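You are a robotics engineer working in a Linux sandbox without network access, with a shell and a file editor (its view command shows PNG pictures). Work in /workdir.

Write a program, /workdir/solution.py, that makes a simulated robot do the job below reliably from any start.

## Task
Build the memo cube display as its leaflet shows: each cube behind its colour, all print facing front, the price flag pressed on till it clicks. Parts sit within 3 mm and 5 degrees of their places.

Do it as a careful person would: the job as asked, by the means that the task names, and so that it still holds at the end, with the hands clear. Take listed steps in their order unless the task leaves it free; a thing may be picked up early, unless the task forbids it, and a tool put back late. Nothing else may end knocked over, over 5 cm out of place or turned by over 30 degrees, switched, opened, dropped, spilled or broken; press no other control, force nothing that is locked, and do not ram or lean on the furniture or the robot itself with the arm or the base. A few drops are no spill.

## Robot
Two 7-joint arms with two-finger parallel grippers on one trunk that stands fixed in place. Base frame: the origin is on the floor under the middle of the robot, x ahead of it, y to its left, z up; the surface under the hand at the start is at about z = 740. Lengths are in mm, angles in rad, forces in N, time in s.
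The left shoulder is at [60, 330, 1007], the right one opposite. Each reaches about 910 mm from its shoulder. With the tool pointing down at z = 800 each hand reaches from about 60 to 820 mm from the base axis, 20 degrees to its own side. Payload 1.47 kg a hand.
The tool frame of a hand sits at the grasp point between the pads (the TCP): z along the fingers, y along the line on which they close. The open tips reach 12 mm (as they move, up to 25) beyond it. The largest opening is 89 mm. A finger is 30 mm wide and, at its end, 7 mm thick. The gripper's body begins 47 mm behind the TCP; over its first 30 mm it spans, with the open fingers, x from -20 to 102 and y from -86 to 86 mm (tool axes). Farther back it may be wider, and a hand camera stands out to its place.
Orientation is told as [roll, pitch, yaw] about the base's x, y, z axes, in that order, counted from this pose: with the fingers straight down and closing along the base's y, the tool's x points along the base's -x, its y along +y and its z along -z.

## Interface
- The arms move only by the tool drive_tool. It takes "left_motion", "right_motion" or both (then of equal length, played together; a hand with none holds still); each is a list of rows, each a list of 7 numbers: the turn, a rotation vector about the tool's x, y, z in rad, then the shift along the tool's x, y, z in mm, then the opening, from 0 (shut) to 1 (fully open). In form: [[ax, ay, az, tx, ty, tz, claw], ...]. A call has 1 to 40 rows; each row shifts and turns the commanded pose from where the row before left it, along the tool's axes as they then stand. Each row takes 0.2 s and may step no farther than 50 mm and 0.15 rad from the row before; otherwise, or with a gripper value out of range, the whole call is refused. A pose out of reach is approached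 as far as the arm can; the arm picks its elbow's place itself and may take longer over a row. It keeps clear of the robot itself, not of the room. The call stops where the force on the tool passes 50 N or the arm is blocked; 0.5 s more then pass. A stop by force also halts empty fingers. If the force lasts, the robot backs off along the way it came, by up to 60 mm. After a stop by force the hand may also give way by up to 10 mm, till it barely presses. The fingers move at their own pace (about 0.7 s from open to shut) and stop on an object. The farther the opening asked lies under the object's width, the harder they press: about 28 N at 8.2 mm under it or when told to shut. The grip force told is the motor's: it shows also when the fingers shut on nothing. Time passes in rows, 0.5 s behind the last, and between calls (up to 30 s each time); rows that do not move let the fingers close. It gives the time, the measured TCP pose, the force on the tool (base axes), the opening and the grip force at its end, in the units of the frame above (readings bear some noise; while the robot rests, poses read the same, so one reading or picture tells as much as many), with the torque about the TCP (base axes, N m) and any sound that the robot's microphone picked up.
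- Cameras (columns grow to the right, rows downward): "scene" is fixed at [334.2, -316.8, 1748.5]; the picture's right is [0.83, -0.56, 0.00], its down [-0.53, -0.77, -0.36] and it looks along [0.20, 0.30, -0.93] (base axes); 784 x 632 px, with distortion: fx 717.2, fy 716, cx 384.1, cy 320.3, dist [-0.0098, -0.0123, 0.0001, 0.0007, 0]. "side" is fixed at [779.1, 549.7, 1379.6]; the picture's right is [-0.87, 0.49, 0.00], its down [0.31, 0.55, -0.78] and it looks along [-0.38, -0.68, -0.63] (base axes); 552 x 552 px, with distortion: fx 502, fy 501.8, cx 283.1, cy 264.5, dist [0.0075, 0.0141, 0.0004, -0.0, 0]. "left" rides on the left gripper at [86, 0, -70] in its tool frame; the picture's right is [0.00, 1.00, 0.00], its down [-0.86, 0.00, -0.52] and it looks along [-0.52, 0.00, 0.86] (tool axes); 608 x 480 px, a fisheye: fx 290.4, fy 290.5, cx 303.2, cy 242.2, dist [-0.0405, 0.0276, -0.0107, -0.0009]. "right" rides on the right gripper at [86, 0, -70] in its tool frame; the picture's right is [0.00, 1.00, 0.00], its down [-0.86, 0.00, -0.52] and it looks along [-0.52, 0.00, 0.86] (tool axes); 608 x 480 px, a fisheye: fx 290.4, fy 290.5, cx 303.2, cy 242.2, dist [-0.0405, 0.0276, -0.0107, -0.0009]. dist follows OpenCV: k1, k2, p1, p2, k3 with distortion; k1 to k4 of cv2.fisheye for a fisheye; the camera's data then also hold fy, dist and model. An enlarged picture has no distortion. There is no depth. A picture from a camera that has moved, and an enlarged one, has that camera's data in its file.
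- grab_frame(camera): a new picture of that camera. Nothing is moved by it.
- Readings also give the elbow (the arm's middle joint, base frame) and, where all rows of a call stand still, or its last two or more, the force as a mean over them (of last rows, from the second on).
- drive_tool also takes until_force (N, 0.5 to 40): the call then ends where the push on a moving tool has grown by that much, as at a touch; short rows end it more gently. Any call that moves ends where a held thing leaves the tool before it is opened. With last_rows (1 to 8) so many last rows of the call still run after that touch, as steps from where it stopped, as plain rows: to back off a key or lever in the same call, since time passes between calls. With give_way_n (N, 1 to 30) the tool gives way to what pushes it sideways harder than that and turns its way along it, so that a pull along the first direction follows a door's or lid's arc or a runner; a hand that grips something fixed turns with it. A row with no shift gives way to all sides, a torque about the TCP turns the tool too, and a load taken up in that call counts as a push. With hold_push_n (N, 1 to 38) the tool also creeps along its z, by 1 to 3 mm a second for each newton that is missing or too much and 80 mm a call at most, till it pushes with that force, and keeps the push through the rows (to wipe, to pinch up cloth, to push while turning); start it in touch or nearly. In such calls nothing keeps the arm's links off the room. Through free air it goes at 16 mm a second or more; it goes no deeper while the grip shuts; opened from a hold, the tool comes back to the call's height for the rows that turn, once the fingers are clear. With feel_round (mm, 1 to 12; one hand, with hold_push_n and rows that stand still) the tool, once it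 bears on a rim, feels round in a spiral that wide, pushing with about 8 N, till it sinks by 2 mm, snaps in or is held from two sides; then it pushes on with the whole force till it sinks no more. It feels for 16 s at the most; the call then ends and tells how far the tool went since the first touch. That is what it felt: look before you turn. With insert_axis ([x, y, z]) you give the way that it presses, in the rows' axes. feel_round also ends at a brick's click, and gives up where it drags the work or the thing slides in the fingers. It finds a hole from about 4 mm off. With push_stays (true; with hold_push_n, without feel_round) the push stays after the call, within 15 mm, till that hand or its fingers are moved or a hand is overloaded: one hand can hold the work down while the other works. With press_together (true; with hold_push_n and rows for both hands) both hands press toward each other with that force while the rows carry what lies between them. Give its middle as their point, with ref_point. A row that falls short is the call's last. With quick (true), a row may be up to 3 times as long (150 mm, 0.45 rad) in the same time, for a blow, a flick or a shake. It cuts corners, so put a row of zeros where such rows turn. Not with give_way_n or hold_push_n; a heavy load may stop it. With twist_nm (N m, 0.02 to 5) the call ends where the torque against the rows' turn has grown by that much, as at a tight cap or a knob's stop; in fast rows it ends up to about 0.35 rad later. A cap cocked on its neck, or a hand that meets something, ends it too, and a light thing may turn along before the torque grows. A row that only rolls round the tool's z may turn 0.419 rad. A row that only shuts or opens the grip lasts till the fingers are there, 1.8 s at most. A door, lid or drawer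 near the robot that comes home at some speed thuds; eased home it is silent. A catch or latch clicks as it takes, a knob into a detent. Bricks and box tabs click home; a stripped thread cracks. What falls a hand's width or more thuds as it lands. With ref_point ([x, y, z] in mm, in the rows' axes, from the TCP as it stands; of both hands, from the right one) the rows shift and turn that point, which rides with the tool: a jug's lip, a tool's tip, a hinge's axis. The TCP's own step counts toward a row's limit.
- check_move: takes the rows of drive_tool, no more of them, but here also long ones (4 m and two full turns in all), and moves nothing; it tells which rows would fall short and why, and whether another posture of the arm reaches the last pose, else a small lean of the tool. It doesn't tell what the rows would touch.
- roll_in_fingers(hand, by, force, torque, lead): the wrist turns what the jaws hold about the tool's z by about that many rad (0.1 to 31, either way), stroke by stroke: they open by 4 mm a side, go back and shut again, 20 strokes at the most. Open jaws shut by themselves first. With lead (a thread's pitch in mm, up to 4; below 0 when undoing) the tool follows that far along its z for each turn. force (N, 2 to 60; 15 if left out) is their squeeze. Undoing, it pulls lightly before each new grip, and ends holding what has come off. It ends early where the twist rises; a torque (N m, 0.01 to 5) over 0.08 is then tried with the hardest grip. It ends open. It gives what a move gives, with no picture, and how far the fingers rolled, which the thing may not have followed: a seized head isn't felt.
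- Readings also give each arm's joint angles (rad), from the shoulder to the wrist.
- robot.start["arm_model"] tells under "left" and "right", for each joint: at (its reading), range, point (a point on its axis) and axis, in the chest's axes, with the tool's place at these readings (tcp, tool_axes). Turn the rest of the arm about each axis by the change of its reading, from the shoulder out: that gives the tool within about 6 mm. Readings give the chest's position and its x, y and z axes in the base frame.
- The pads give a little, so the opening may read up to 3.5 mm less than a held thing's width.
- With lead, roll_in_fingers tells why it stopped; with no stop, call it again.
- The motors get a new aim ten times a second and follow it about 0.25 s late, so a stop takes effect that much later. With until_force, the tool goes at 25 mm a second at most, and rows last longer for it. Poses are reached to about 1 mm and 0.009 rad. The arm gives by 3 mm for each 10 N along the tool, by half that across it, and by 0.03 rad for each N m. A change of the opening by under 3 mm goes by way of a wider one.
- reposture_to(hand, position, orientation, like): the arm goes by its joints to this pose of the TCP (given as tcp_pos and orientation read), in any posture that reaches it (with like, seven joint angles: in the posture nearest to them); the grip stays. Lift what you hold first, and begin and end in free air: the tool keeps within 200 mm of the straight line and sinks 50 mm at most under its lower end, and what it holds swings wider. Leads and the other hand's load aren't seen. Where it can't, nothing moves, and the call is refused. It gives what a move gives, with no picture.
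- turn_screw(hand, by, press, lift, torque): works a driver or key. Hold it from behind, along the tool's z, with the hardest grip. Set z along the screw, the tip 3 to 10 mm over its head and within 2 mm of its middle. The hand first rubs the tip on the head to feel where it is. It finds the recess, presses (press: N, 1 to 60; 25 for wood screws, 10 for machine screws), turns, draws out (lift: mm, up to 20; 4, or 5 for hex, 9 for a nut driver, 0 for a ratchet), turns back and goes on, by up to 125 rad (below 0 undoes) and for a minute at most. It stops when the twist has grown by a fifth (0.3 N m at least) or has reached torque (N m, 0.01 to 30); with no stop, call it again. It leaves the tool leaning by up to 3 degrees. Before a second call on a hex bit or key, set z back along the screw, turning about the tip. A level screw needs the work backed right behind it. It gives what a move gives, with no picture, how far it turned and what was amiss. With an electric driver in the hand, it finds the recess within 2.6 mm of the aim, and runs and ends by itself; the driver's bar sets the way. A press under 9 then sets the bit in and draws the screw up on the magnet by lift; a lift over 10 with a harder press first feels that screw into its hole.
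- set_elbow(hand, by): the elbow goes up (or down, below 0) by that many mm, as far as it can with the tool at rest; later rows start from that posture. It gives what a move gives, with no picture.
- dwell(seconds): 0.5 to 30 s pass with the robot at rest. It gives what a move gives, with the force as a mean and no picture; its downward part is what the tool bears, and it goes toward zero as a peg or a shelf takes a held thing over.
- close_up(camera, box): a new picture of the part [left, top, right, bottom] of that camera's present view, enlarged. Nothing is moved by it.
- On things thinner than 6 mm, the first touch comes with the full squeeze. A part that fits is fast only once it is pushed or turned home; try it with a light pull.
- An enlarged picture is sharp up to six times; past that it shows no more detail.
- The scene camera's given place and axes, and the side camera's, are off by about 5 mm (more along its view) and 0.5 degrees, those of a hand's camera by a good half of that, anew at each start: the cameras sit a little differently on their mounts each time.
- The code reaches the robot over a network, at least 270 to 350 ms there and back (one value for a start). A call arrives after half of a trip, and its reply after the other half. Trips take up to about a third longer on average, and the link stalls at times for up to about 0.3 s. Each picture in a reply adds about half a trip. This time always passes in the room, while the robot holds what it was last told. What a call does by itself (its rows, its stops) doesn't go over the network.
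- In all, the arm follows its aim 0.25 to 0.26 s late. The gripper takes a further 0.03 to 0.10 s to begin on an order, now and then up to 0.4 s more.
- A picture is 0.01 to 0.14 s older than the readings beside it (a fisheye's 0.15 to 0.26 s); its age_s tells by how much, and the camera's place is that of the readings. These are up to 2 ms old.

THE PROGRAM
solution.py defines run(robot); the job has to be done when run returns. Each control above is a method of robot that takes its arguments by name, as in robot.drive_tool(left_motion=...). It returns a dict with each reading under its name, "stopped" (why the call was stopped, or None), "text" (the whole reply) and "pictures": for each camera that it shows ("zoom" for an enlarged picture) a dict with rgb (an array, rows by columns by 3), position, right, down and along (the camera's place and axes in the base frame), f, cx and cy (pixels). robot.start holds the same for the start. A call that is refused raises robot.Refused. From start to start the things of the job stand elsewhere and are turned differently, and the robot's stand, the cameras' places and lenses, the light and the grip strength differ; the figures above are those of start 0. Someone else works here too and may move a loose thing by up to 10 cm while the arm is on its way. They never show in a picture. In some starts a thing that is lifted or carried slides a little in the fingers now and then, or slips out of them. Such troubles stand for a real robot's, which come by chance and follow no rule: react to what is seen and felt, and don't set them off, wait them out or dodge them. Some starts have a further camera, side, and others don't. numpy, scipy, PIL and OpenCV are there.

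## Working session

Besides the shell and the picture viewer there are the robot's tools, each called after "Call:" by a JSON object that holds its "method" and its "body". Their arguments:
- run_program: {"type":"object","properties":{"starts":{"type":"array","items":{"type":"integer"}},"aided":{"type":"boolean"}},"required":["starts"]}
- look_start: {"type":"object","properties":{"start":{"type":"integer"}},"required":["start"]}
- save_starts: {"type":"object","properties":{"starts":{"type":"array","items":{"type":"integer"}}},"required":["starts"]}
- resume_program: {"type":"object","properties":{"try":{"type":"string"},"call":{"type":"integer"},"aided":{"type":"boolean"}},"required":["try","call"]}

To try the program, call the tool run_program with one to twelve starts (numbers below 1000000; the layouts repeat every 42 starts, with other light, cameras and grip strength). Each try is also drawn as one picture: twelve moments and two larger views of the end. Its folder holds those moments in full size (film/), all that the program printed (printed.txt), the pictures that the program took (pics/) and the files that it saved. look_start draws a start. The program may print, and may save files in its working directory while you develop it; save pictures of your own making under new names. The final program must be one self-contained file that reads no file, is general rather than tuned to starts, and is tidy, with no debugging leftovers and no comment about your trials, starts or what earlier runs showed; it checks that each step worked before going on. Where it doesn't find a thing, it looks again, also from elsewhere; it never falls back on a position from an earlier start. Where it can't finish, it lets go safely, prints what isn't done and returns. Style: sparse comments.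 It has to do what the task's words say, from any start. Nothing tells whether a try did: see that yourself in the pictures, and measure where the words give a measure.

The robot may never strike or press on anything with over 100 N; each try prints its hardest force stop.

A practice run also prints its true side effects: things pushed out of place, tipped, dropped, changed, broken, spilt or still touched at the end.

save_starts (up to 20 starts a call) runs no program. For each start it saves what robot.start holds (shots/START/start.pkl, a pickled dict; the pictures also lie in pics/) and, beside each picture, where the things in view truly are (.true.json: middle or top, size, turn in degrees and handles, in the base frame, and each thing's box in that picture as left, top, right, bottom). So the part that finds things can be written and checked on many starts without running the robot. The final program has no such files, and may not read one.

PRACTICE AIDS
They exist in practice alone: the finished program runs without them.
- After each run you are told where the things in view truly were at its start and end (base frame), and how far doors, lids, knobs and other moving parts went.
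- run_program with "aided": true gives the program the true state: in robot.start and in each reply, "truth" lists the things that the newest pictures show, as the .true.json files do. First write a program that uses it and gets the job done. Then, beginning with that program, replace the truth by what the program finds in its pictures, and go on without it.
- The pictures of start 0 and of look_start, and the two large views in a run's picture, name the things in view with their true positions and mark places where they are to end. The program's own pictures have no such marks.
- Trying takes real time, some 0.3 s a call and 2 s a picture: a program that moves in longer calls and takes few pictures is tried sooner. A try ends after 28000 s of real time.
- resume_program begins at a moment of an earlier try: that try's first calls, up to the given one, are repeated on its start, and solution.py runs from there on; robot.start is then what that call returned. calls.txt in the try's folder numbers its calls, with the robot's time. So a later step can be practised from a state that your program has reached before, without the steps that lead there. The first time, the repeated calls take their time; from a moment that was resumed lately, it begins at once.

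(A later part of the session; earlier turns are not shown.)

```bash
cd /workdir; ls runs; cat runs/*_start38/printed.txt
```

```text
002_start1
005_start0
006_start0
007_start0
008_start0
009_start0
009_start13
009_start19
009_start29
009_start38
009_start7
left [-0.059 -0.675 -0.421  2.251 -0.258  1.518 -2.325] [ -87.3  341.  1263.9]
right [ 0.457 -0.888 -0.688  2.211 -0.518  1.676 -2.021] [-106.6 -448.6 1222.2]
right 0 spare 203.3859924041202 (np.float64(-1.4841816903087437), np.float64(0.6238840470449663))
[ 1.021 -0.019 -0.531  2.049 -0.037  1.094 -2.059] [ 102.7 -310.3 1300.5]
right 1 spare 190.67295763523907 (np.float64(-1.4901965759642488), np.float64(-1.0))
[ 0.812  0.166 -0.749  1.997  0.668  1.089 -1.834] [ 141.7 -293.3 1290.2]
right 2 spare 33.003845211334465 (np.float64(-0.439410416167611), np.float64(-1.1))
[ 0.695  0.848 -0.665  1.007  0.433  1.593 -0.323] [ 270.9 -194.2 1168.9]
right 3 spare 155.67037887520013 (np.float64(0.7980034973982925), np.float64(-1.199999999999999))
[ 1.197  0.447 -1.073  1.831  0.379  1.068  0.726] [ 157.2 -209.3 1258.2]
left 0 spare 40.7862605974849 (np.float64(-1.8352315566302706), np.float64(-1.0885399388106594))
[ 0.696  0.667  0.354  1.127 -0.246  1.374 -2.005] [ 219.1  176.3 1208.5]
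left 1 spare 24.607074279434414 (np.float64(-1.3202213721168647), np.float64(0.9999999999999998))
[ 0.403  0.784  0.358  1.091  0.229  1.211 -1.454] [ 275.7  218.8 1176.7]
left 2 spare -139.75695199917925 (np.float64(-0.13464215416599493), np.float64(1.0999999999999999))
the left hand did not get to [ 613. -246.  932.] .0, -1.2]
right_ft_force: [-0.3, 0.3, -0.2]
right_ft_torque: [0.0, -0.03, 0.0]
right_width: 88.8
right_grasp_force: 0.1
right_joint angles: [1.152, -1.415, -0.693, 2.122, -0.873, 2.171, -1.51]
right_elbow: [-24.8, -600.1, 1093.0]
left joints allow a turn about the tool's z of: [2.443, -3.665]
chest position: [0.2, -0.1, 1007.0]
chest axes: [[1.0, -0.0001, 0.0], [0.0001, 1.0, 0.0], [0.0, 0.0, 1.0]]
[ 0.77   1.127  0.091  0.401 -0.009  1.513 -0.635] [ 265.8  127.9 1084.2]
left 3 spare -14.017004852738523 (np.float64(1.0393986237328394), np.float64(1.70946006118934))
the left hand did not get to [ 597. -152.  934.] .002, 0.0, -1.2]
right_ft_force: [-0.7, 0.1, -0.6]
right_ft_torque: [0.02, 0.01, 0.0]
right_width: 88.8
right_grasp_force: 0.0
right_joint angles: [1.152, -1.415, -0.693, 2.122, -0.873, 2.171, -1.51]
right_elbow: [-24.8, -600.1, 1093.0]
left joints allow a turn about the tool's z of: [4.189, -2.094]
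chest position: [0.1, -0.1, 1007.0]
chest axes: [[1.0, 0.0, 0.0], [0.0, 1.0, 0.0], [0.0, 0.0, 1.0]]
[ 0.803  1.145 -0.211  0.37   0.133  1.588  0.993] [ 268.6  131.1 1080.7]
Traceback (most recent call last):
  File "solution.py", line 645, in run
    a.travel(tool_at((300, a.sign*520, 1080), a.sign*1.2), 1000)
    ~~~~~~~~^^^^^^^^^^^^^^^^^^^^^^^^^^^^^^^^^^^^^^^^^^^^^^^^^^^^
  File "solution.py", line 591, in travel
    raise Trouble(f'the {self.side} hand did not get to {goal[:3, 3].round()}')
<run_path>.Trouble: the left hand did not get to [ 300.  520. 1080.]
```

```bash
cd /workdir && ls -la . src dev runs && cat src/10_geom.py
```

```text
.:
total 64
drwxr-xr-x  9 agent agent  4096 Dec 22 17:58 .
drwxr-xr-x 22 root  root   4096 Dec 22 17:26 ..
drwxr-xr-x  2 agent agent  4096 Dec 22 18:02 dev
drwxr-xr-x  2 agent agent  4096 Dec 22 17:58 out
drwxr-xr-x  2 agent agent  4096 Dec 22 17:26 pics
drwxr-xr-x 13 agent agent  4096 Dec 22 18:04 runs
drwxr-xr-x 48 agent agent  4096 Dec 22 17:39 shots
-rw-r--r--  1 agent agent 28554 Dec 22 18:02 solution.py
drwxr-xr-x  2 agent agent  4096 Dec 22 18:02 src
drwxr-xr-x  3 agent agent  4096 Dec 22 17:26 start0

dev:
total 88
drwxr-xr-x 2 agent agent  4096 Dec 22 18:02 .
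drwxr-xr-x 9 agent agent  4096 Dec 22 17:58 ..
-rwxr-xr-x 1 agent agent   125 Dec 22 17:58 build.sh
-rw-r--r-- 1 agent agent  1260 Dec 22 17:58 c1.py
-rw-r--r-- 1 agent agent  2194 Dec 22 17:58 c2.py
-rw-r--r-- 1 agent agent   653 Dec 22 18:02 dbg.py
-rw-r--r-- 1 agent agent  1328 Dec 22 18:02 dv.py
-rw-r--r-- 1 agent agent  2151 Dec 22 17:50 e1.py
-rw-r--r-- 1 agent agent  1222 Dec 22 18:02 e2.py
-rw-r--r-- 1 agent agent   833 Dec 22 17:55 m1.py
-rw-r--r-- 1 agent agent  1465 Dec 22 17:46 rect.py
-rw-r--r-- 1 agent agent   513 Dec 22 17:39 sheet.py
-rw-r--r-- 1 agent agent 26679 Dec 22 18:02 sol.py
-rw-r--r-- 1 agent agent   801 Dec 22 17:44 tile.py
-rw-r--r-- 1 agent agent   227 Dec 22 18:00 truth.py
-rw-r--r-- 1 agent agent  3753 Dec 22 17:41 xlib.py

runs:
total 52
drwxr-xr-x 13 agent agent 4096 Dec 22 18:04 .
drwxr-xr-x  9 agent agent 4096 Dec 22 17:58 ..
drwxr-xr-x  3 agent agent 4096 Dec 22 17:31 002_start1
drwxr-xr-x  4 agent agent 4096 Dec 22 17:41 005_start0
drwxr-xr-x  4 agent agent 4096 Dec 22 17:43 006_start0
drwxr-xr-x  4 agent agent 4096 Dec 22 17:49 007_start0
drwxr-xr-x  4 agent agent 4096 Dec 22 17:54 008_start0
drwxr-xr-x  4 agent agent 4096 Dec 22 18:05 009_start0
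drwxr-xr-x  4 agent agent 4096 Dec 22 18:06 009_start13
drwxr-xr-x  4 agent agent 4096 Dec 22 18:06 009_start19
drwxr-xr-x  4 agent agent 4096 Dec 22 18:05 009_start29
drwxr-xr-x  4 agent agent 4096 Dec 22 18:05 009_start38
drwxr-xr-x  4 agent agent 4096 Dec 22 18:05 009_start7

src:
total 40
drwxr-xr-x 2 agent agent  4096 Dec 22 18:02 .
drwxr-xr-x 9 agent agent  4096 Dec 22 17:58 ..
-rw-r--r-- 1 agent agent  8892 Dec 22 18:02 10_geom.py
-rw-r--r-- 1 agent agent 10337 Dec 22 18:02 20_view.py
-rw-r--r-- 1 agent agent  7450 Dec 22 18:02 40_rig.py
"""Builds the memo cube display: dividers, fence, cubes, header board, price flag."""
import functools
import itertools

import cv2
import numpy as np
from scipy.spatial import ConvexHull
from scipy.spatial.transform import Rotation

PI = np.pi
UP = np.array([0.0, 0.0, 1.0])


# ---------------------------------------------------------------- poses

def pose(at=(0, 0, 0), turn=(0, 0, 0)):
    T = np.eye(4)
    T[:3, :3] = Rotation.from_rotvec(turn).as_matrix()
    T[:3, 3] = at
    return T


def shift(x=0.0, y=0.0, z=0.0):
    return pose((x, y, z))


def turn(x=0.0, y=0.0, z=0.0):
    return pose(turn=(x, y, z))


def inv(T):
    out = np.eye(4)
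    out[:3, :3] = T[:3, :3].T
    out[:3, 3] = -T[:3, :3].T @ T[:3, 3]
    return out


def apply(T, points):
    return np.asarray(points, float) @ T[:3, :3].T + T[:3, 3]


def rotvec(T):
    return Rotation.from_matrix(T[:3, :3]).as_rotvec()


def yaw_of(T):
    return np.arctan2(T[1, 0], T[0, 0])


def norm(v):
    return np.linalg.norm(v, axis=-1)


def unit(v):
    return v / np.maximum(norm(v), 1e-9)[..., None]


def wrap(angle):
    return (angle + PI) % (2 * PI) - PI


def apart(A, B):
    """Distance and angle between two poses."""
    D = inv(A) @ B
    return norm(D[:3, 3]), norm(rotvec(D))


# ---------------------------------------------------------------- shapes

def box(x0, x1, y0, y1, z0, z1):
    return np.array(list(itertools.product((x0, x1), (y0, y1), (z0, z1))), float)


def slab(outline, half=1.5):
    """A plate in the x-z plane; a third number gives a corner's own half thickness."""
    return np.array([(p[0], side * (p[2] if len(p) > 2 else half), p[1])
                     for p in outline for side in (-1, 1)], float)


class Shape:
    """A union of convex pieces, with sample points on its edges and faces."""

    def __init__(self, name, pieces, colour=None, step=2.0):
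        self.name, self.pieces, self.colour = name, pieces, colour
        self.corners = np.vstack(pieces)
        self.low, self.high = self.corners.min(0), self.corners.max(0)
        self.middle = (self.low + self.high) / 2
        hulls = [ConvexHull(p) for p in pieces]
        planes = [np.unique(h.equations.round(6), axis=0) for h in hulls]
        self.planes = np.vstack(planes)
        self.first = np.cumsum([0] + [len(p) for p in planes[:-1]])
        edges = np.vstack([self._edge_samples(h, step) for h in hulls])
        edges = edges[(self.depths(edges[:, :3]) < 0.1).sum(1) == 1]
        self.points, self.tangents, self.normal_a, self.normal_b = np.split(edges, 4, axis=1)
        self.sharp = (self.normal_a * self.normal_b).sum(1) < 0.6
        faces = np.vstack([self._face_samples(h, 2.5 * step) for h in hulls])
        faces = faces[self.depths(faces[:, :3] + 0.2 * faces[:, 3:]).min(1) > 0]
        self.skin, self.skin_normals = faces[:, :3], faces[:, 3:]

    @staticmethod
    def _edge_samples(hull, step):
        rows = []
        for i, corners in enumerate(hull.simplices):
            for k, j in enumerate(hull.neighbors[i]):
                a, b = hull.equations[i, :3], hull.equations[j, :3]
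                if j > i and a @ b < 0.999:
                    p, q = hull.points[np.delete(corners, k)]
                    n = max(1, round(norm(q - p) / step))
                    rows += [[*(p + (q - p) * (m + 0.5) / n), *unit(q - p), *a, *b] for m in range(n)]
        return np.array(rows)

    @staticmethod
    def _face_samples(hull, step):
        rows, rng = [], np.random.default_rng(0)
        for corners, plane in zip(hull.points[hull.simplices], hull.equations):
            area = norm(np.cross(corners[1] - corners[0], corners[2] - corners[0])) / 2
            for weights in rng.dirichlet((1, 1, 1), int(area / step ** 2 + rng.random())):
                rows.append([*(weights @ corners), *plane[:3]])
        return np.array(rows).reshape(-1, 6)

    def depths(self, points):
        """How far each point lies outside each piece (negative inside)."""
        return np.maximum.reduceat(points @ self.planes[:, :3].T + self.planes[:, 3], self.first, axis=1)

    def hides(self, points, eye, grow=-0.05):
        """Which points this shape hides from the eye; both in the shape's frame."""
        normals = self.planes[:, :3].astype(np.float32)
        start = points.astype(np.float32) @ normals.T + np.float32(self.planes[:, 3] - grow)
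        change = np.float32(normals @ eye + self.planes[:, 3] - grow) - start
        at = -start / np.where(np.abs(change) < 1e-6, 1e-6, change)
        enter = np.maximum.reduceat(np.where(change < -1e-6, at, 0), self.first, axis=1)
        leave = np.minimum.reduceat(np.where(change < -1e-6, 1, at), self.first, axis=1)
        return (np.maximum(enter, 0) < np.minimum(leave, 1)).any(1)


# Each part's frame: origin under its middle, x to the right and y to the back as seen from its front.
PITCH, FLOOR, RIM, SLOT_FLOOR = 55.55, 11.0, 35.0, 5.0
FENCE_Y, BACK_Y, HEADER_Y, SLOT_Y = -37.5, 16.6, 42.45, (-46.8, 24.0)
TAB_X, HEADER_TOP = 66.0, 115.0


def make_base():
    end, wall, front, back, foot = 118.5, 109.85, -52.0, 52.5, 3.0
    pieces = [box(-end, end, front, back, foot, SLOT_FLOOR), box(-wall, wall, front, SLOT_Y[0], SLOT_FLOOR, FLOOR),
              box(-wall, wall, SLOT_Y[1], HEADER_Y - 2, SLOT_FLOOR, RIM),
              box(-wall, wall, HEADER_Y + 2, back, SLOT_FLOOR, RIM)]
    sides = [-wall, -PITCH - 2, -PITCH + 2, -2, 2, PITCH - 2, PITCH + 2, wall]
    for x0, x1 in zip(sides[::2], sides[1::2]):
        pieces += [box(x0, x1, SLOT_Y[0], BACK_Y, SLOT_FLOOR, FLOOR), box(x0, x1, BACK_Y, SLOT_Y[1], SLOT_FLOOR, RIM)]
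    for side in (-1, 1):
        pieces += [box(side * wall, side * end, front, FENCE_Y - 2, SLOT_FLOOR, RIM),
                   box(side * wall, side * end, FENCE_Y + 2, back, SLOT_FLOOR, RIM),
                   box(side * 114.2, side * end, FENCE_Y - 2, FENCE_Y + 2, SLOT_FLOOR, RIM),
                   box(side * 100.5, side * wall, HEADER_Y - 2, HEADER_Y + 2, SLOT_FLOOR, RIM)]
    return Shape('base', pieces, 'white', 3.0)


def make_divider():
    """Its x runs from the back end to the notched front end."""
    return Shape('divider', [
        slab([(-33.7, 0, 0.6), (33.7, 0, 0.6), (35, 2), (35, 15), (-35, 15), (-35, 2)]),
        slab([(-35, 15), (24.5, 15), (24.5, 29), (22.5, 33), (-35, 33)]),
        slab([(28.5, 15), (35, 15), (35, 33), (30.5, 33), (28.5, 29)])], 'dark', 1.5)


def make_fence():
    sides = [-113.5, -PITCH - 2, -PITCH + 2, -2, 2, PITCH - 2, PITCH + 2, 113.5]
    pieces = [box(-113.5, 113.5, -1.5, 1.5, 12, 24)]
    for x0, x1 in zip(sides[::2], sides[1::2]):
        pieces.append(slab([(x0 + 1.6, 0), (x1 - 1.6, 0), (x1, 3), (x1, 12), (x0, 12), (x0, 3)]))
    return Shape('fence', pieces, 'dark')


def make_header():
    return Shape('header', [
        slab([(-98.5, 0, 0.6), (98.5, 0, 0.6), (100, 2), (100, HEADER_TOP), (-100, HEADER_TOP), (-100, 2)]),
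        slab([(TAB_X + x, HEADER_TOP + z) for x, z in
              [(-10, 0), (10, 0), (10, 7.5), (8.5, 10), (-8.5, 10), (-10, 7.5)]])], 'teal', 2.5)


def make_flag():
    angles = np.linspace(-1.16, PI + 1.16, 24)
    return Shape('flag', [box(-16, 16, -9, 9, 0, 18),
                          slab([(24 * np.cos(a), 40 + 24 * np.sin(a)) for a in angles])], 'orange', 1.5)


BASE, DIVIDER, FENCE, HEADER, FLAG = make_base(), make_divider(), make_fence(), make_header(), make_flag()
COLOURS = ('yellow', 'blue', 'green', 'pink')
CUBES = {c: Shape(c + ' cube', [box(-25.5, 25.5, -25.5, 25.5, 0, 50)], c) for c in COLOURS}


def fingertip(width):
    """How far the tips reach beyond the TCP at this opening."""
    return np.sqrt(55.0 ** 2 - (width / 2 - 8.5) ** 2) - 29.6


@functools.lru_cache(None)
def hand_shape(width):
    """The gripper in its tool frame; the pads come first, the hand camera last."""
    tip, gap = fingertip(width), width / 2
    swing = gap * 0.8
    pads, links = [], []
    for side in (-1, 1):
        pads.append(box(-16, 16, side * gap, side * (gap + 6), tip - 42, tip))
        links += [box(-8.5, 8.5, side * (gap + 6), side * (gap + 13), tip - 44, tip - 8),
                  np.array([(x, side * y, z) for x in (-12, 12) for y, z in
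                            [(gap + 1, tip - 42), (gap + 14, tip - 36), (gap + 23, tip - 51), (53 + swing, tip - 57 - swing / 3),
                             (53 + swing, tip - 66 - swing / 3), (45, -85), (8, -60)]])]
    body = [np.vstack([box(-20, 22, -53, 53, -47, -47), box(-22, 37, -53, 53, -125, -125)]),
            box(-46, -20, -20, 20, -118, -78), box(-45, 45, -45, 45, -290, -125),
            np.vstack([box(72, 102, -15, 15, -90, -58), box(25, 35, -6, 6, -118, -106)])]
    return Shape('hand', pads + links + body, step=2.5)


@functools.lru_cache(None)
def fingers_shape(width):
    """The gripper as its own camera sees it."""
    return Shape('fingers', hand_shape(width).pieces[:7], step=20.0)
```

```bash
cd /workdir && cat src/20_view.py && cat src/40_rig.py
```

```text
# ---------------------------------------------------------------- pictures

class View:
    """A picture with its camera; `mount` corrects the camera's stated place."""

    def __init__(self, picture, camera, mounts):
        self.camera, self.mounts = camera, mounts
        self.rgb = np.asarray(picture['rgb'])
        self.height, self.width = self.rgb.shape[:2]
        self.stated = np.eye(4)
        axes = np.column_stack([picture['right'], picture['down'], picture['along']])
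        self.stated[:3, :3] = Rotation.from_matrix(axes).as_matrix()
        self.stated[:3, 3] = picture['position']
        self.focal = np.array([picture['f'], picture.get('fy', picture['f'])], float)
        self.centre = np.array([picture['cx'], picture['cy']], float)
        self.model, self.dist = picture.get('model'), np.array(picture.get('dist', ()), float)
        self.blockers = []
        self._smooth = {}

    @property
    def pose(self):
        return self.stated @ self.mounts.get(self.camera, np.eye(4))

    @property
    def eye(self):
        return self.pose[:3, 3]

    def pixels(self, local):
        side = np.maximum(norm(local[..., :2]), 1e-9)[..., None]
        if self.model == 'fisheye':
            angle = np.arctan2(side, local[..., 2:])
            flat = local[..., :2] / side * angle * np.polyval([*self.dist[::-1], 1], np.minimum(angle, 1.4) ** 2)
        else:
            flat = local[..., :2] / np.maximum(local[..., 2:], 1e-3)
            if self.model:
                r2 = np.minimum((flat ** 2).sum(-1, keepdims=True), 1.5)
                flat = flat * (1 + self.dist[0] * r2 + self.dist[1] * r2 ** 2)
        return flat * self.focal + self.centre

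    def project(self, points):
        return self.pixels(apply(inv(self.pose), points))

    def rays(self, pixels):
        flat = (np.asarray(pixels, float) - self.centre) / self.focal
        size = np.maximum(norm(flat), 1e-9)[..., None]
        ideal = size.copy()
        if self.model:
            terms = [*self.dist[::-1], 1] if self.model == 'fisheye' else [self.dist[1], self.dist[0], 1]
            for _ in range(5):
                ideal = size / np.polyval(terms, np.minimum(ideal, 1.4) ** 2)
        angle = ideal if self.model == 'fisheye' else np.arctan(ideal)
        return np.concatenate([flat / size * np.sin(angle), np.cos(angle)], -1) @ self.pose[:3, :3].T

    def on_level(self, pixels, z):
        rays = self.rays(pixels)
        return self.eye + rays * ((z - self.eye[2]) / np.minimum(rays[..., 2], -1e-3))[..., None]

    def inside(self, pixels, margin=3):
        ok = ((pixels >= margin) & (pixels < np.array([self.width, self.height]) - 1 - margin)).all(-1)
        if self.model == 'fisheye':
            ok &= norm((pixels - self.centre) / self.focal) < 1.0
        return ok

    def scale(self, point):
        """Pixels to the millimetre at that point."""
        across = self.pose[:3, 0]
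        return norm(self.project(point + across) - self.project(point))

    def smooth(self, sigma):
        sigma = round(2 * sigma) / 2
        if sigma not in self._smooth:
            self._smooth[sigma] = cv2.GaussianBlur(self.rgb.astype(np.float32), (0, 0), sigma)
        return self._smooth[sigma]

    def sees(self, points, others=()):
        """Which points lie in the picture and are hidden neither by a hand nor by the other things."""
        ok = self.inside(self.project(points))
        for shape, T, grow in self.blockers + [(s, T, -0.05) for s, T in others]:
            back = inv(T)
            if ok.any():
                ok[ok] = ~shape.hides(apply(back, points[ok]), apply(back, self.eye), grow)
        return ok


def sample(image, pixels):
    flat = np.asarray(pixels, np.float32).reshape(-1, 2)
    rows = -(-len(flat) // 1024)
    grid = np.zeros((rows * 1024, 2), np.float32)
    grid[:len(flat)] = flat
    out = cv2.remap(image, grid.reshape(rows, 1024, 2), None, cv2.INTER_LINEAR, borderMode=cv2.BORDER_REPLICATE)
    return out.reshape(rows * 1024, *image.shape[2:])[:len(flat)].reshape(*np.shape(pixels)[:-1], *image.shape[2:])


class Outline:
    """The edges of a posed shape that one view shows."""

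    def __init__(self, view, shape, T, others=()):
        self.view = view
        sight = unit(apply(inv(T), view.eye) - shape.points)
        a, b = (shape.normal_a * sight).sum(1), (shape.normal_b * sight).sum(1)
        rim = a * b <= 0
        ok = (rim | shape.sharp) & (np.maximum(a, b) > 0.02) & (np.abs((shape.tangents * sight).sum(1)) < 0.97)
        ok[ok] = view.sees(apply(T, shape.points[ok]), [(shape, T), *others])
        self.points, self.rim, self.count = shape.points[ok], rim[ok], int(ok.sum())
        world = apply(T, self.points)
        self.pixels = view.project(world)
        self.along = unit(view.project(world + 0.1 * shape.tangents[ok] @ T[:3, :3].T) - self.pixels)
        self.across = self.along[:, ::-1] * [1, -1]
        outward = view.project(world + 0.1 * (shape.normal_a + shape.normal_b)[ok] @ T[:3, :3].T) - self.pixels
        self.across *= np.where((outward * self.across).sum(1) < 0, -1, 1)[:, None]
        self.scale = view.scale(apply(T, shape.middle))

    def strength(self, offsets, sigma):
        """How strong an edge the picture has at these offsets across each sample."""
        at = self.pixels[:, None] + offsets[:, None] * self.across[:, None]
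        image, step = self.view.smooth(sigma), 0.8 * sigma * self.across[:, None]
        slope = sum(sample(image, at + step + t * self.along[:, None]) - sample(image, at - step + t * self.along[:, None])
                    for t in (-2, 0, 2))
        level = sample(self.view.smooth(5), self.pixels).mean(-1) + 20
        return np.sqrt((slope ** 2).mean(-1)) / (3 * level[:, None])

    def match(self, reach):
        """For each sample, the offset (px) to the likeliest edge within reach (mm), and its weight."""
        reach = max(reach * self.scale, 2.0)
        offsets = np.arange(-np.ceil(reach) - 1, np.ceil(reach) + 1.1, 0.5)
        g = self.strength(offsets, 1.0)
        left, mid, right = g[:, :-2], g[:, 1:-1], g[:, 2:]
        merit = np.where((mid >= left) & (mid > right) & (mid > 0.025),
                         mid / (mid + 0.15) * np.exp(-(offsets[1:-1] / reach) ** 2), 0)
        rows, best = np.arange(self.count), merit.argmax(1)
        l, m, r = left[rows, best], mid[rows, best], right[rows, best]
        found = offsets[1:-1][best] + 0.25 * (l - r) / np.minimum(l - 2 * m + r, -1e-6)
        valid = merit[rows, best] > 0
        return np.where(valid, found, 0), valid * m / (m + 0.08)


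def nudge(values):
    """A small motion: three shifts in mm, three turns in hundredths of a radian."""
    return pose(values[:3], np.asarray(values[3:]) / 100)


def slopes(outline, place, count):
    """How the samples move across their edges (px) with each number that `place` takes."""
    at = [outline.view.pixels(apply(place(step), outline.points)) for step in np.eye(count + 1, count) * 0.01]
    return np.array([((p - at[-1]) * outline.across).sum(1) / 0.01 for p in at[:-1]]).T


def search(shape, T, views, span, others=(), frame=None):
    """The pose within +-span (a nudge in `frame`, at most three of it free) that best meets the pictures' edges."""
    frame = T if frame is None else frame
    held = inv(frame) @ T
    outlines = [o for o in (Outline(v, shape, T, others) for v in views) if o.count > 10]
    if not outlines:
        return T
    lever = norm(apply(held, shape.corners)).max() / 100
    fine = max(0.7, 1 / max(o.scale for o in outlines), max(span[:3]) / 14)
    steps = [np.linspace(-s, s, 2 * min(14, int(np.ceil(s * (lever if i > 2 else 1) / fine))) + 1)
             for i, s in enumerate(span)]
    grid = np.array(list(itertools.product(*steps)), np.float32)
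    score = np.zeros(len(grid))
    for o in outlines:
        some = slice(None, None, 1 + o.count // 350)
        J = slopes(o, lambda x: inv(o.view.pose) @ frame @ nudge(x) @ held, 6)[some].astype(np.float32)
        moves = np.rint(J @ grid.T).astype(int)
        most = min(np.abs(moves).max(), 300)
        g = o.strength(np.arange(-most, most + 1.0), float(np.clip(0.45 * fine * o.scale, 1, 3)))[some]
        g = g / (g + 0.2)
        score += np.take_along_axis(g, np.clip(moves + most, 0, 2 * most), 1).sum(0) * some.step
    score *= 1 - 0.03 * ((grid / np.maximum(span, 1e-6)) ** 2).sum(1)
    return frame @ nudge(grid[score.argmax()]) @ held


def fit(shape, T, views, slack, others=(), frame=None, reach=2.0, cameras=()):
    """Fits the shape's edges; slack is the spread allowed to each number of a nudge in `frame`.

    The mounts of the named cameras are fitted along. Returns the pose and the share of its edges that were found.
    """
    frame = T if frame is None else frame
    held = inv(frame) @ T
    mounts = views[0].mounts
    before = [mounts.get(c, np.eye(4)) for c in cameras]
    stiffness = np.diag(1 / np.maximum([*slack, *[4, 4, 4, 0.8, 0.8, 0.8] * len(cameras)], 1e-3) ** 2)
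    x, support = np.zeros(len(stiffness)), 0.0

    def mount(camera, x):
        if camera not in cameras:
            return mounts.get(camera, np.eye(4))
        i = cameras.index(camera)
        return before[i] @ nudge(x[6 + 6 * i:12 + 6 * i])

    for now in np.geomspace(reach, 0.7, 5 if reach <= 2 else 9):
        rows = []
        for view in views:
            o = Outline(view, shape, T, others)
            if o.count > 5:
                J = slopes(o, lambda d: inv(view.stated @ mount(view.camera, x + d)) @ frame @ nudge((x + d)[:6]) @ held,
                           len(x))
                rows.append(np.column_stack([J, *o.match(now), np.full(o.count, o.scale)]))
        if not rows:
            return T, 0.0
        rows = np.vstack(rows)
        J, (offset, weight, scale) = rows[:, :-3], rows[:, -3:].T
        step = np.zeros(len(x))
        for _ in range(5):
            w = weight / (1 + ((offset - J @ step) / np.maximum(0.45 * now * scale, 0.8)) ** 2) ** 2
            step = np.linalg.solve((J.T * w) @ J + stiffness, (J.T * w) @ offset - stiffness @ x)
        x += step
        T = frame @ nudge(x[:6]) @ held
        mounts.update({c: mount(c, x) for c in cameras})
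        support = np.mean((weight > 0.3) & (np.abs(offset - J @ step) < np.maximum(0.4 * scale, 0.8)))
    return T, support


# ---------------------------------------------------------------- the robot

DOWN = np.diag([-1.0, 1.0, -1.0, 1.0])
OPEN = 89.0


class Trouble(Exception):
    """A step did not work."""


def tool_at(at, yaw=0.0, lean=0.0):
    """The tool pointing down, its camera looking toward `yaw` and raised by `lean`."""
    return shift(*at) @ turn(z=yaw) @ turn(y=-lean) @ DOWN


def heading(tool):
    return np.arctan2(-tool[0, 1], tool[1, 1])


class Rig:
    """The robot's readings, cameras and arms."""

    def __init__(self, robot):
        self.robot, self.readings, self.mounts = robot, dict(robot.start), {}
        self.lenses = robot.start['pictures']
        self.arms = {side: Arm(self, side) for side in ('left', 'right')}
        self.left, self.right = self.arms['left'], self.arms['right']

    def call(self, name, **arguments):
        try:
            reply = getattr(self.robot, name)(**arguments)
        except self.robot.Refused as refusal:
            raise Trouble(f'{name} was refused: {refusal}')
        self.readings.update(reply)
        return reply

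    def view(self, picture, camera):
        view = View(picture, camera, self.mounts)
        for arm in self.arms.values():
            own = arm.side == camera
            shape = (fingers_shape if own else hand_shape)(round(arm.width))
            view.blockers.append((shape, arm.pose, 0.7 if own else 1.5))
        return view

    def blank(self, camera):
        """The camera as it stands now, without a new picture."""
        view = self.view(self.lenses[camera], camera)
        if camera in self.arms:
            view.stated = self.arms[camera].pose @ self.arms[camera].camera
        return view

    def look(self, camera):
        return self.view(self.call('grab_frame', camera=camera)['pictures'][camera], camera)

    def zoom(self, camera, points, margin=10.0):
        """An enlarged picture that holds these points, as far as the camera shows them."""
        blank = self.blank(camera)
        pixels = blank.project(points)
        size = np.array([blank.width, blank.height])
        reach = min(size[1] * 0.46, 0.8 * blank.focal[0]) if camera in self.arms else np.inf
        pixels = np.clip(np.clip(pixels, size / 2 - reach, size / 2 + reach), 0, size)
        half = np.ptp(pixels, axis=0) / 2 + margin * blank.scale(np.mean(points, axis=0))
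        half = np.minimum(np.maximum(half, max(half.max() * 0.6, size[0] / 12)), size / 2)
        middle = np.clip((pixels.min(0) + pixels.max(0)) / 2, half, size - half)
        part = [int(v) for v in (*(middle - half), *(middle + half))]
        return self.view(self.call('close_up', camera=camera, box=part)['pictures']['zoom'], camera)


class Arm:
    def __init__(self, rig, side):
        self.rig, self.side = rig, side
        self.sign = 1 if side == 'left' else -1
        self.shoulder = np.array(rig.readings['chest position']) + rig.readings['arm_model'][side]['point'][0]
        self.camera = inv(self.pose) @ View(rig.lenses[side], side, {}).stated
        self.aim, self.opening = self.pose, OPEN

    def reading(self, name):
        return np.array(self.rig.readings[f'{self.side}_{name}'], float)

    @property
    def pose(self):
        T = shift(*self.reading('tcp_pos'))
        T[:3, :3] = Rotation.from_euler('xyz', self.reading('orientation')).as_matrix()
        return T @ DOWN

    @property
    def width(self):
        return float(np.clip(self.reading('width'), 0, OPEN))

    def wrist(self, tool):
        return apply(tool, (0, 0, -247)) - self.shoulder

    def spare_reach(self, tool):
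        wrist = self.wrist(tool)
        if tool[2, 2] > -0.5:
            return 640 - norm(wrist)
        return 645 - np.hypot(norm(wrist[:2]) - 76 * -tool[2, 2], wrist[2])

    def last_joint(self, tool):
        """Where the last joint would stand with the tool there, and the tool's turn on the way."""
        now = self.reading('joint angles')[6]
        bearing = [np.arctan2(*self.wrist(T)[1::-1]) for T in (self.aim, tool)]
        swing = wrap(bearing[1] - bearing[0])
        joint = wrap(now + self.sign * (heading(tool) - heading(self.aim) - swing) + 0.1) - 0.1
        return joint, self.sign * (joint - now) + swing

    def drive(self, poses, **options):
        """One call through these poses, a row each."""
        rows, last = [], self.aim
        for T in poses:
            step, last = inv(last) @ T, T
            rows.append([float(v) for v in (*rotvec(step), *step[:3, 3], np.clip(self.opening / OPEN, 0, 1))])
        reply = self.rig.call('drive_tool', **{f'{self.side}_motion': rows}, **options)
        distance, angle = apart(last, self.pose)
        self.aim = self.pose if reply['stopped'] or distance > 8 or angle > 0.05 else last
        return reply

    def path(self, start, goal, step, spin=None):
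        """Even steps from start to goal; spin is the turn about the vertical on the way."""
        if spin is None:
            spin = wrap(heading(goal) - heading(start))
        rest = rotvec(inv(turn(z=spin) @ start) @ goal)
        way = goal[:3, 3] - start[:3, 3]
        count = max(1, int(np.ceil(max(norm(way) / step, (abs(spin) + norm(rest)) / 0.14))))
        poses = [turn(z=spin * t) @ start @ turn(*(rest * t)) for t in np.arange(1, count + 1) / count]
        for i, T in enumerate(poses):
            T[:3, 3] = start[:3, 3] + way * (i + 1) / count
        return poses

    def follow(self, poses, **options):
        """Drives through the poses; tells whether the tool got to the last."""
        for i in range(0, len(poses), 40):
            if self.drive(poses[i:i + 40], **options)['stopped']:
                return False
        distance, angle = apart(poses[-1], self.pose)
        return distance < 8 and angle < 0.05

    def line(self, goal, step=30.0, **options):
        return self.follow(self.path(self.aim, goal, step), **options)

    def travel(self, goal, height):
        """Goes up to that height, over to the goal and down; wide turns are made away from the table's back."""
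        if self.reading('elbow')[2] < self.shoulder[2] + 110:
            self.raise_elbow()
        spin = self.last_joint(goal)[1]
        stops = [self.aim.copy(), self.aim.copy(), goal.copy(), goal.copy()]
        for T in stops:
            T[2, 3] = max(T[2, 3], height)
        if abs(spin) > 0.6:
            for T in stops[1:3]:
                T[0, 3] = min(T[0, 3], 560)
        poses, last = [], self.aim
        for i, T in enumerate(stops + [goal]):
            if max(apart(last, T)) > 0.01 or i == 2:
                poses += self.path(last, T, 45.0, spin if i == 2 else None)
                last = T
        if not self.follow(poses + [goal]):
            raise Trouble(f'the {self.side} hand did not get to {goal[:3, 3].round()}')

    def raise_elbow(self):
        try:
            self.rig.call('set_elbow', hand=self.side, by=float(self.shoulder[2] + 230 - self.reading('elbow')[2]))
        except Trouble:
            return
        self.aim = self.pose

    def grip(self, opening):
        self.opening = opening
        self.drive([self.aim])

    def watching(self, point, yaw, slope, distance):
        """The tool pose whose camera looks at the point, toward `yaw` and down by `slope`."""
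        tool = tool_at((0, 0, 0), yaw, np.arctan2(self.camera[2, 2], -self.camera[0, 2]) - slope)
        tool[:3, 3] = point - apply(tool @ self.camera, (0, 0, distance))
        return tool
```

```bash
cd /workdir && for f in dev/build.sh dev/dbg.py dev/e2.py dev/dv.py dev/truth.py dev/c1.py dev/c2.py; do echo "#### $f"; cat $f; done
```

```text
#### dev/build.sh
#!/bin/bash
# build.sh [extra]: joins the parts
cd /workdir; cat src/[0-9]*.py > dev/sol.py; cat dev/sol.py $@ > solution.py
#### dev/dbg.py


# ---- development only
import pickle, time
_view = Rig.view
_n = [0]
def dump(view, name):
    pickle.dump({'rgb': view.rgb, 'camera': view.camera, 'stated': view.stated, 'focal': view.focal, 'centre': view.centre, 'model': view.model,
                 'dist': view.dist, 'mounts': dict(view.mounts), 'blockers': [(s.name, round(2 * abs(s.pieces[0][:, 1]).min()), T, g) for s, T, g in view.blockers]}, open(name + '.pkl', 'wb'))
def true_things(rig, name):
    out = []
    for t in rig.readings['truth']:
        if t['name'] == name:
            out.append(pose((*t['centre'][:2], t['foot_top_z'][0]), (0, 0, np.radians(t['yaw']))))
    return out
#### dev/e2.py
def run(robot):
    rig = Rig(robot); L, R = rig.left, rig.right
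    for a in (L, R):
        a.travel(tool_at((300, a.sign*520, 1080), a.sign*1.2), 1000)
        print(a.side, a.reading('joint angles'), a.reading('elbow'))
    dump(rig.look('scene'), 'scene')
    B = true_things(rig, 'display base')[0]
    for i, (x, y) in enumerate([(450,-330),(450,-30),(450,250),(700,-330),(700,-30),(700,250)]):
        dump(rig.zoom('scene', box(x-130,x+130,y-150,y+150,740,790), 0), f'tile{i}')
    c = apply(B, (0,0,20))
    for a in (R, L):
        a.opening = OPEN
        for i,(yaw,slope,dist) in enumerate([(0.9,1.0,330),(1.9,1.5,290),(3.0,0.85,300),(4.2,1.1,280)]):
            az = np.arctan2(*(c-a.shoulder)[1::-1])
            T = a.watching(c, az+a.sign*yaw, slope, dist)
            print(a.side, i, 'spare', a.spare_reach(T), a.last_joint(T))
            try: a.travel(T, 930)
            except Trouble as e: print(e, rig.readings['text'][-400:])
            print(a.reading('joint angles'), a.reading('elbow'))
            dump(rig.zoom(a.side, apply(B, BASE.corners)), f'cal_{a.side}{i}')
            dump(rig.look(a.side), f'wide_{a.side}{i}')
        a.travel(tool_at((300, a.sign*520, 1080), a.sign*1.2), 1000)
#### dev/dv.py
import pickle,sys,json,glob,time
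from sol import *
np.set_printoptions(precision=2,suppress=True,linewidth=170)
def lv(f,cam,mounts): return View(pickle.load(open(f,'rb'))['pic'],cam,mounts)
def draw(view,things,gain=1.3,sc=1):
    im=np.clip(view.rgb[:,:,::-1]*gain,0,255).astype(np.uint8)
    im=cv2.resize(im,None,fx=sc,fy=sc,interpolation=cv2.INTER_CUBIC if sc>1 else cv2.INTER_AREA)
    for s,T in things:
        o=Outline(view,s,T,[t for t in things if t[1] is not T])
        for p in o.pixels: cv2.circle(im,tuple(np.round(((p+.5)*sc-.5)*8).astype(int)),6,(0,255,0),-1,cv2.LINE_AA,3)
    return im
def tile(ims,cols,out='out/a.png'):
    H=max(i.shape[0] for i in ims);W=max(i.shape[1] for i in ims)
    ims=[np.pad(i,((0,H-i.shape[0]),(0,W-i.shape[1]),(0,0))) for i in ims]
    while len(ims)%cols: ims.append(np.zeros_like(ims[0]))
    cv2.imwrite(out,np.vstack([np.hstack(ims[i:i+cols]) for i in range(0,len(ims),cols)]))
def ld(f,mounts=None):
    d=pickle.load(open(f,'rb')); v=View.__new__(View)
    v.__dict__.update({k:d[k] for k in('rgb','camera','stated','focal','centre','model','dist')})
    v.height,v.width=v.rgb.shape[:2]; v.mounts=d['mounts'] if mounts is None else mounts; v._smooth={}
    v.blockers=[((fingers_shape if n=='fingers' else hand_shape)(w),T,g) for n,w,T,g in d['blockers']]
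    return v
#### dev/truth.py
import json,glob,numpy as np
def truth(s):
    T={}
    for f in glob.glob(f'/workdir/shots/{s}/pics/*.true.json'):
        for t in json.load(open(f))['things']: T[(t['name'],tuple(t['centre']))]=t
    return list(T.values())
#### dev/c1.py
from dv import *
mounts={}
V=[lv(f'runs/007_start0/cal{i}.pkl','right',mounts) for i in range(6)]+[lv(f'runs/006_start0/{n}.pkl','right',mounts) for n in ('base','base2','base3')]
T=pose((488,-96,740),(0,0,np.radians(104)))
M=np.eye(4)
for reach in (4,4,4,3,3,2,2,1.5,1.5,1,1,0.7,0.7):
    A=[];b=[];W=[];S=[]
    for v in V:
        o=Outline(v,BASE,T); d,w=o.match(reach)
        J=[]
        for k in range(12):
            e=np.zeros(12);e[k]=0.01
            p=v.pixels(apply(inv(v.pose@nudge(e[6:]))@T@nudge(e[:6]),o.points))
            J.append(((p-o.pixels)*o.across).sum(1)/0.01)
        A.append(np.array(J).T);b.append(d);W.append(w);S.append(np.full(len(d),o.scale))
    n=[len(x) for x in b]
    A,b,W,S=np.vstack(A),np.hstack(b),np.hstack(W),np.hstack(S)
    x=np.zeros(12)
    for it in range(6):
        r=b-A@x; w=W/(1+(r/(0.3*reach*S))**2)**2
        x=np.linalg.solve((A.T*w)@A+np.diag([0,0,0,1e6,1e6,0]+[1e-2]*6),(A.T*w)@b)
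    T=T@nudge(x[:6]); M=M@nudge(x[6:]); mounts['right']=M
    print(reach,T[:3,3],np.degrees(yaw_of(T)).round(3),M[:3,3],np.degrees(rotvec(M)),[round(float(np.median(np.abs(q))),2) for q in np.split(r,np.cumsum(n)[:-1])])
pickle.dump((T,M),open('out/cal0.pkl','wb'))
tile([draw(v,[(BASE,T)],1.1) for v in V[:6]],3)
#### dev/c2.py
from dv import *
import copy
def dims(shape,V,Ts,fixed,sym=(0,),reaches=(2,2,1.5,1.5,1,1,0.8,0.8),make=None):
    vals=[sorted(set(np.round(np.abs(shape.corners[:,a]) if a in sym else shape.corners[:,a],2))) for a in range(3)]
    P=[(a,v) for a in range(3) for v in vals[a] if (a,v) not in fixed]
    off=np.zeros(len(P)); orig=shape.points.copy()
    def basis(pts):
        B=np.zeros((len(P),len(pts),3))
        for k,(a,v) in enumerate(P):
            c=pts[:,a]
            B[k,:,a]=(np.abs(np.abs(c)-v)<1e-3)*np.sign(c) if a in sym else (np.abs(c-v)<1e-3)
        return B
    for reach in reaches:
        A=[];b=[];W=[];S=[]
        for i,v in enumerate(V):
            T=Ts[i]; o=Outline(v,shape,T); B=basis(o.points); pts=o.points+np.tensordot(off,B,1)
            o.pixels=v.project(apply(T,pts)); d,w=o.match(reach)
            J=np.zeros((len(d),6*len(V)+len(P)))
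            for k in range(6):
                e=np.zeros(6);e[k]=0.01
                J[:,6*i+k]=((v.project(apply(T@nudge(e),pts))-o.pixels)*o.across).sum(1)/0.01
            for k in range(len(P)):
                J[:,6*len(V)+k]=((v.project(apply(T,pts+0.01*B[k]))-o.pixels)*o.across).sum(1)/0.01
            A.append(J);b.append(d);W.append(w);S.append(np.full(len(d),o.scale))
        n=[len(x) for x in b]
        A,b,W,S=np.vstack(A),np.hstack(b),np.hstack(W),np.hstack(S)
        x=np.zeros(A.shape[1])
        for it in range(6):
            r=b-A@x; w=W/(1+(r/(0.4*reach*S))**2)**2
            x=np.linalg.solve((A.T*w)@A+np.eye(len(x))*0.5,(A.T*w)@b)
        for i in range(len(V)): Ts[i]=Ts[i]@nudge(x[6*i:6*i+6])
        off+=x[6*len(V):]
    print([round(float(np.median(np.abs(q))),2) for q in np.split(r,np.cumsum(n)[:-1])])
    print([('xyz'[a],float(v),round(float(v+o),2)) for (a,v),o in zip(P,off)])
    return Ts
if __name__=='__main__':
    T,M=pickle.load(open('out/cal0.pkl','rb')); mounts={'right':M}
    V=[lv(f'runs/007_start0/cal{i}.pkl','right',mounts) for i in range(6)]+[lv(f'runs/006_start0/{n}.pkl','right',mounts) for n in ('base','base2','base3')]
    Ts=dims(BASE,V,[T.copy() for v in V],[(0,118.5),(1,52.5),(2,35)])
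    for t in Ts: print(t[:3,3],np.degrees(rotvec(t@inv(T))))
```

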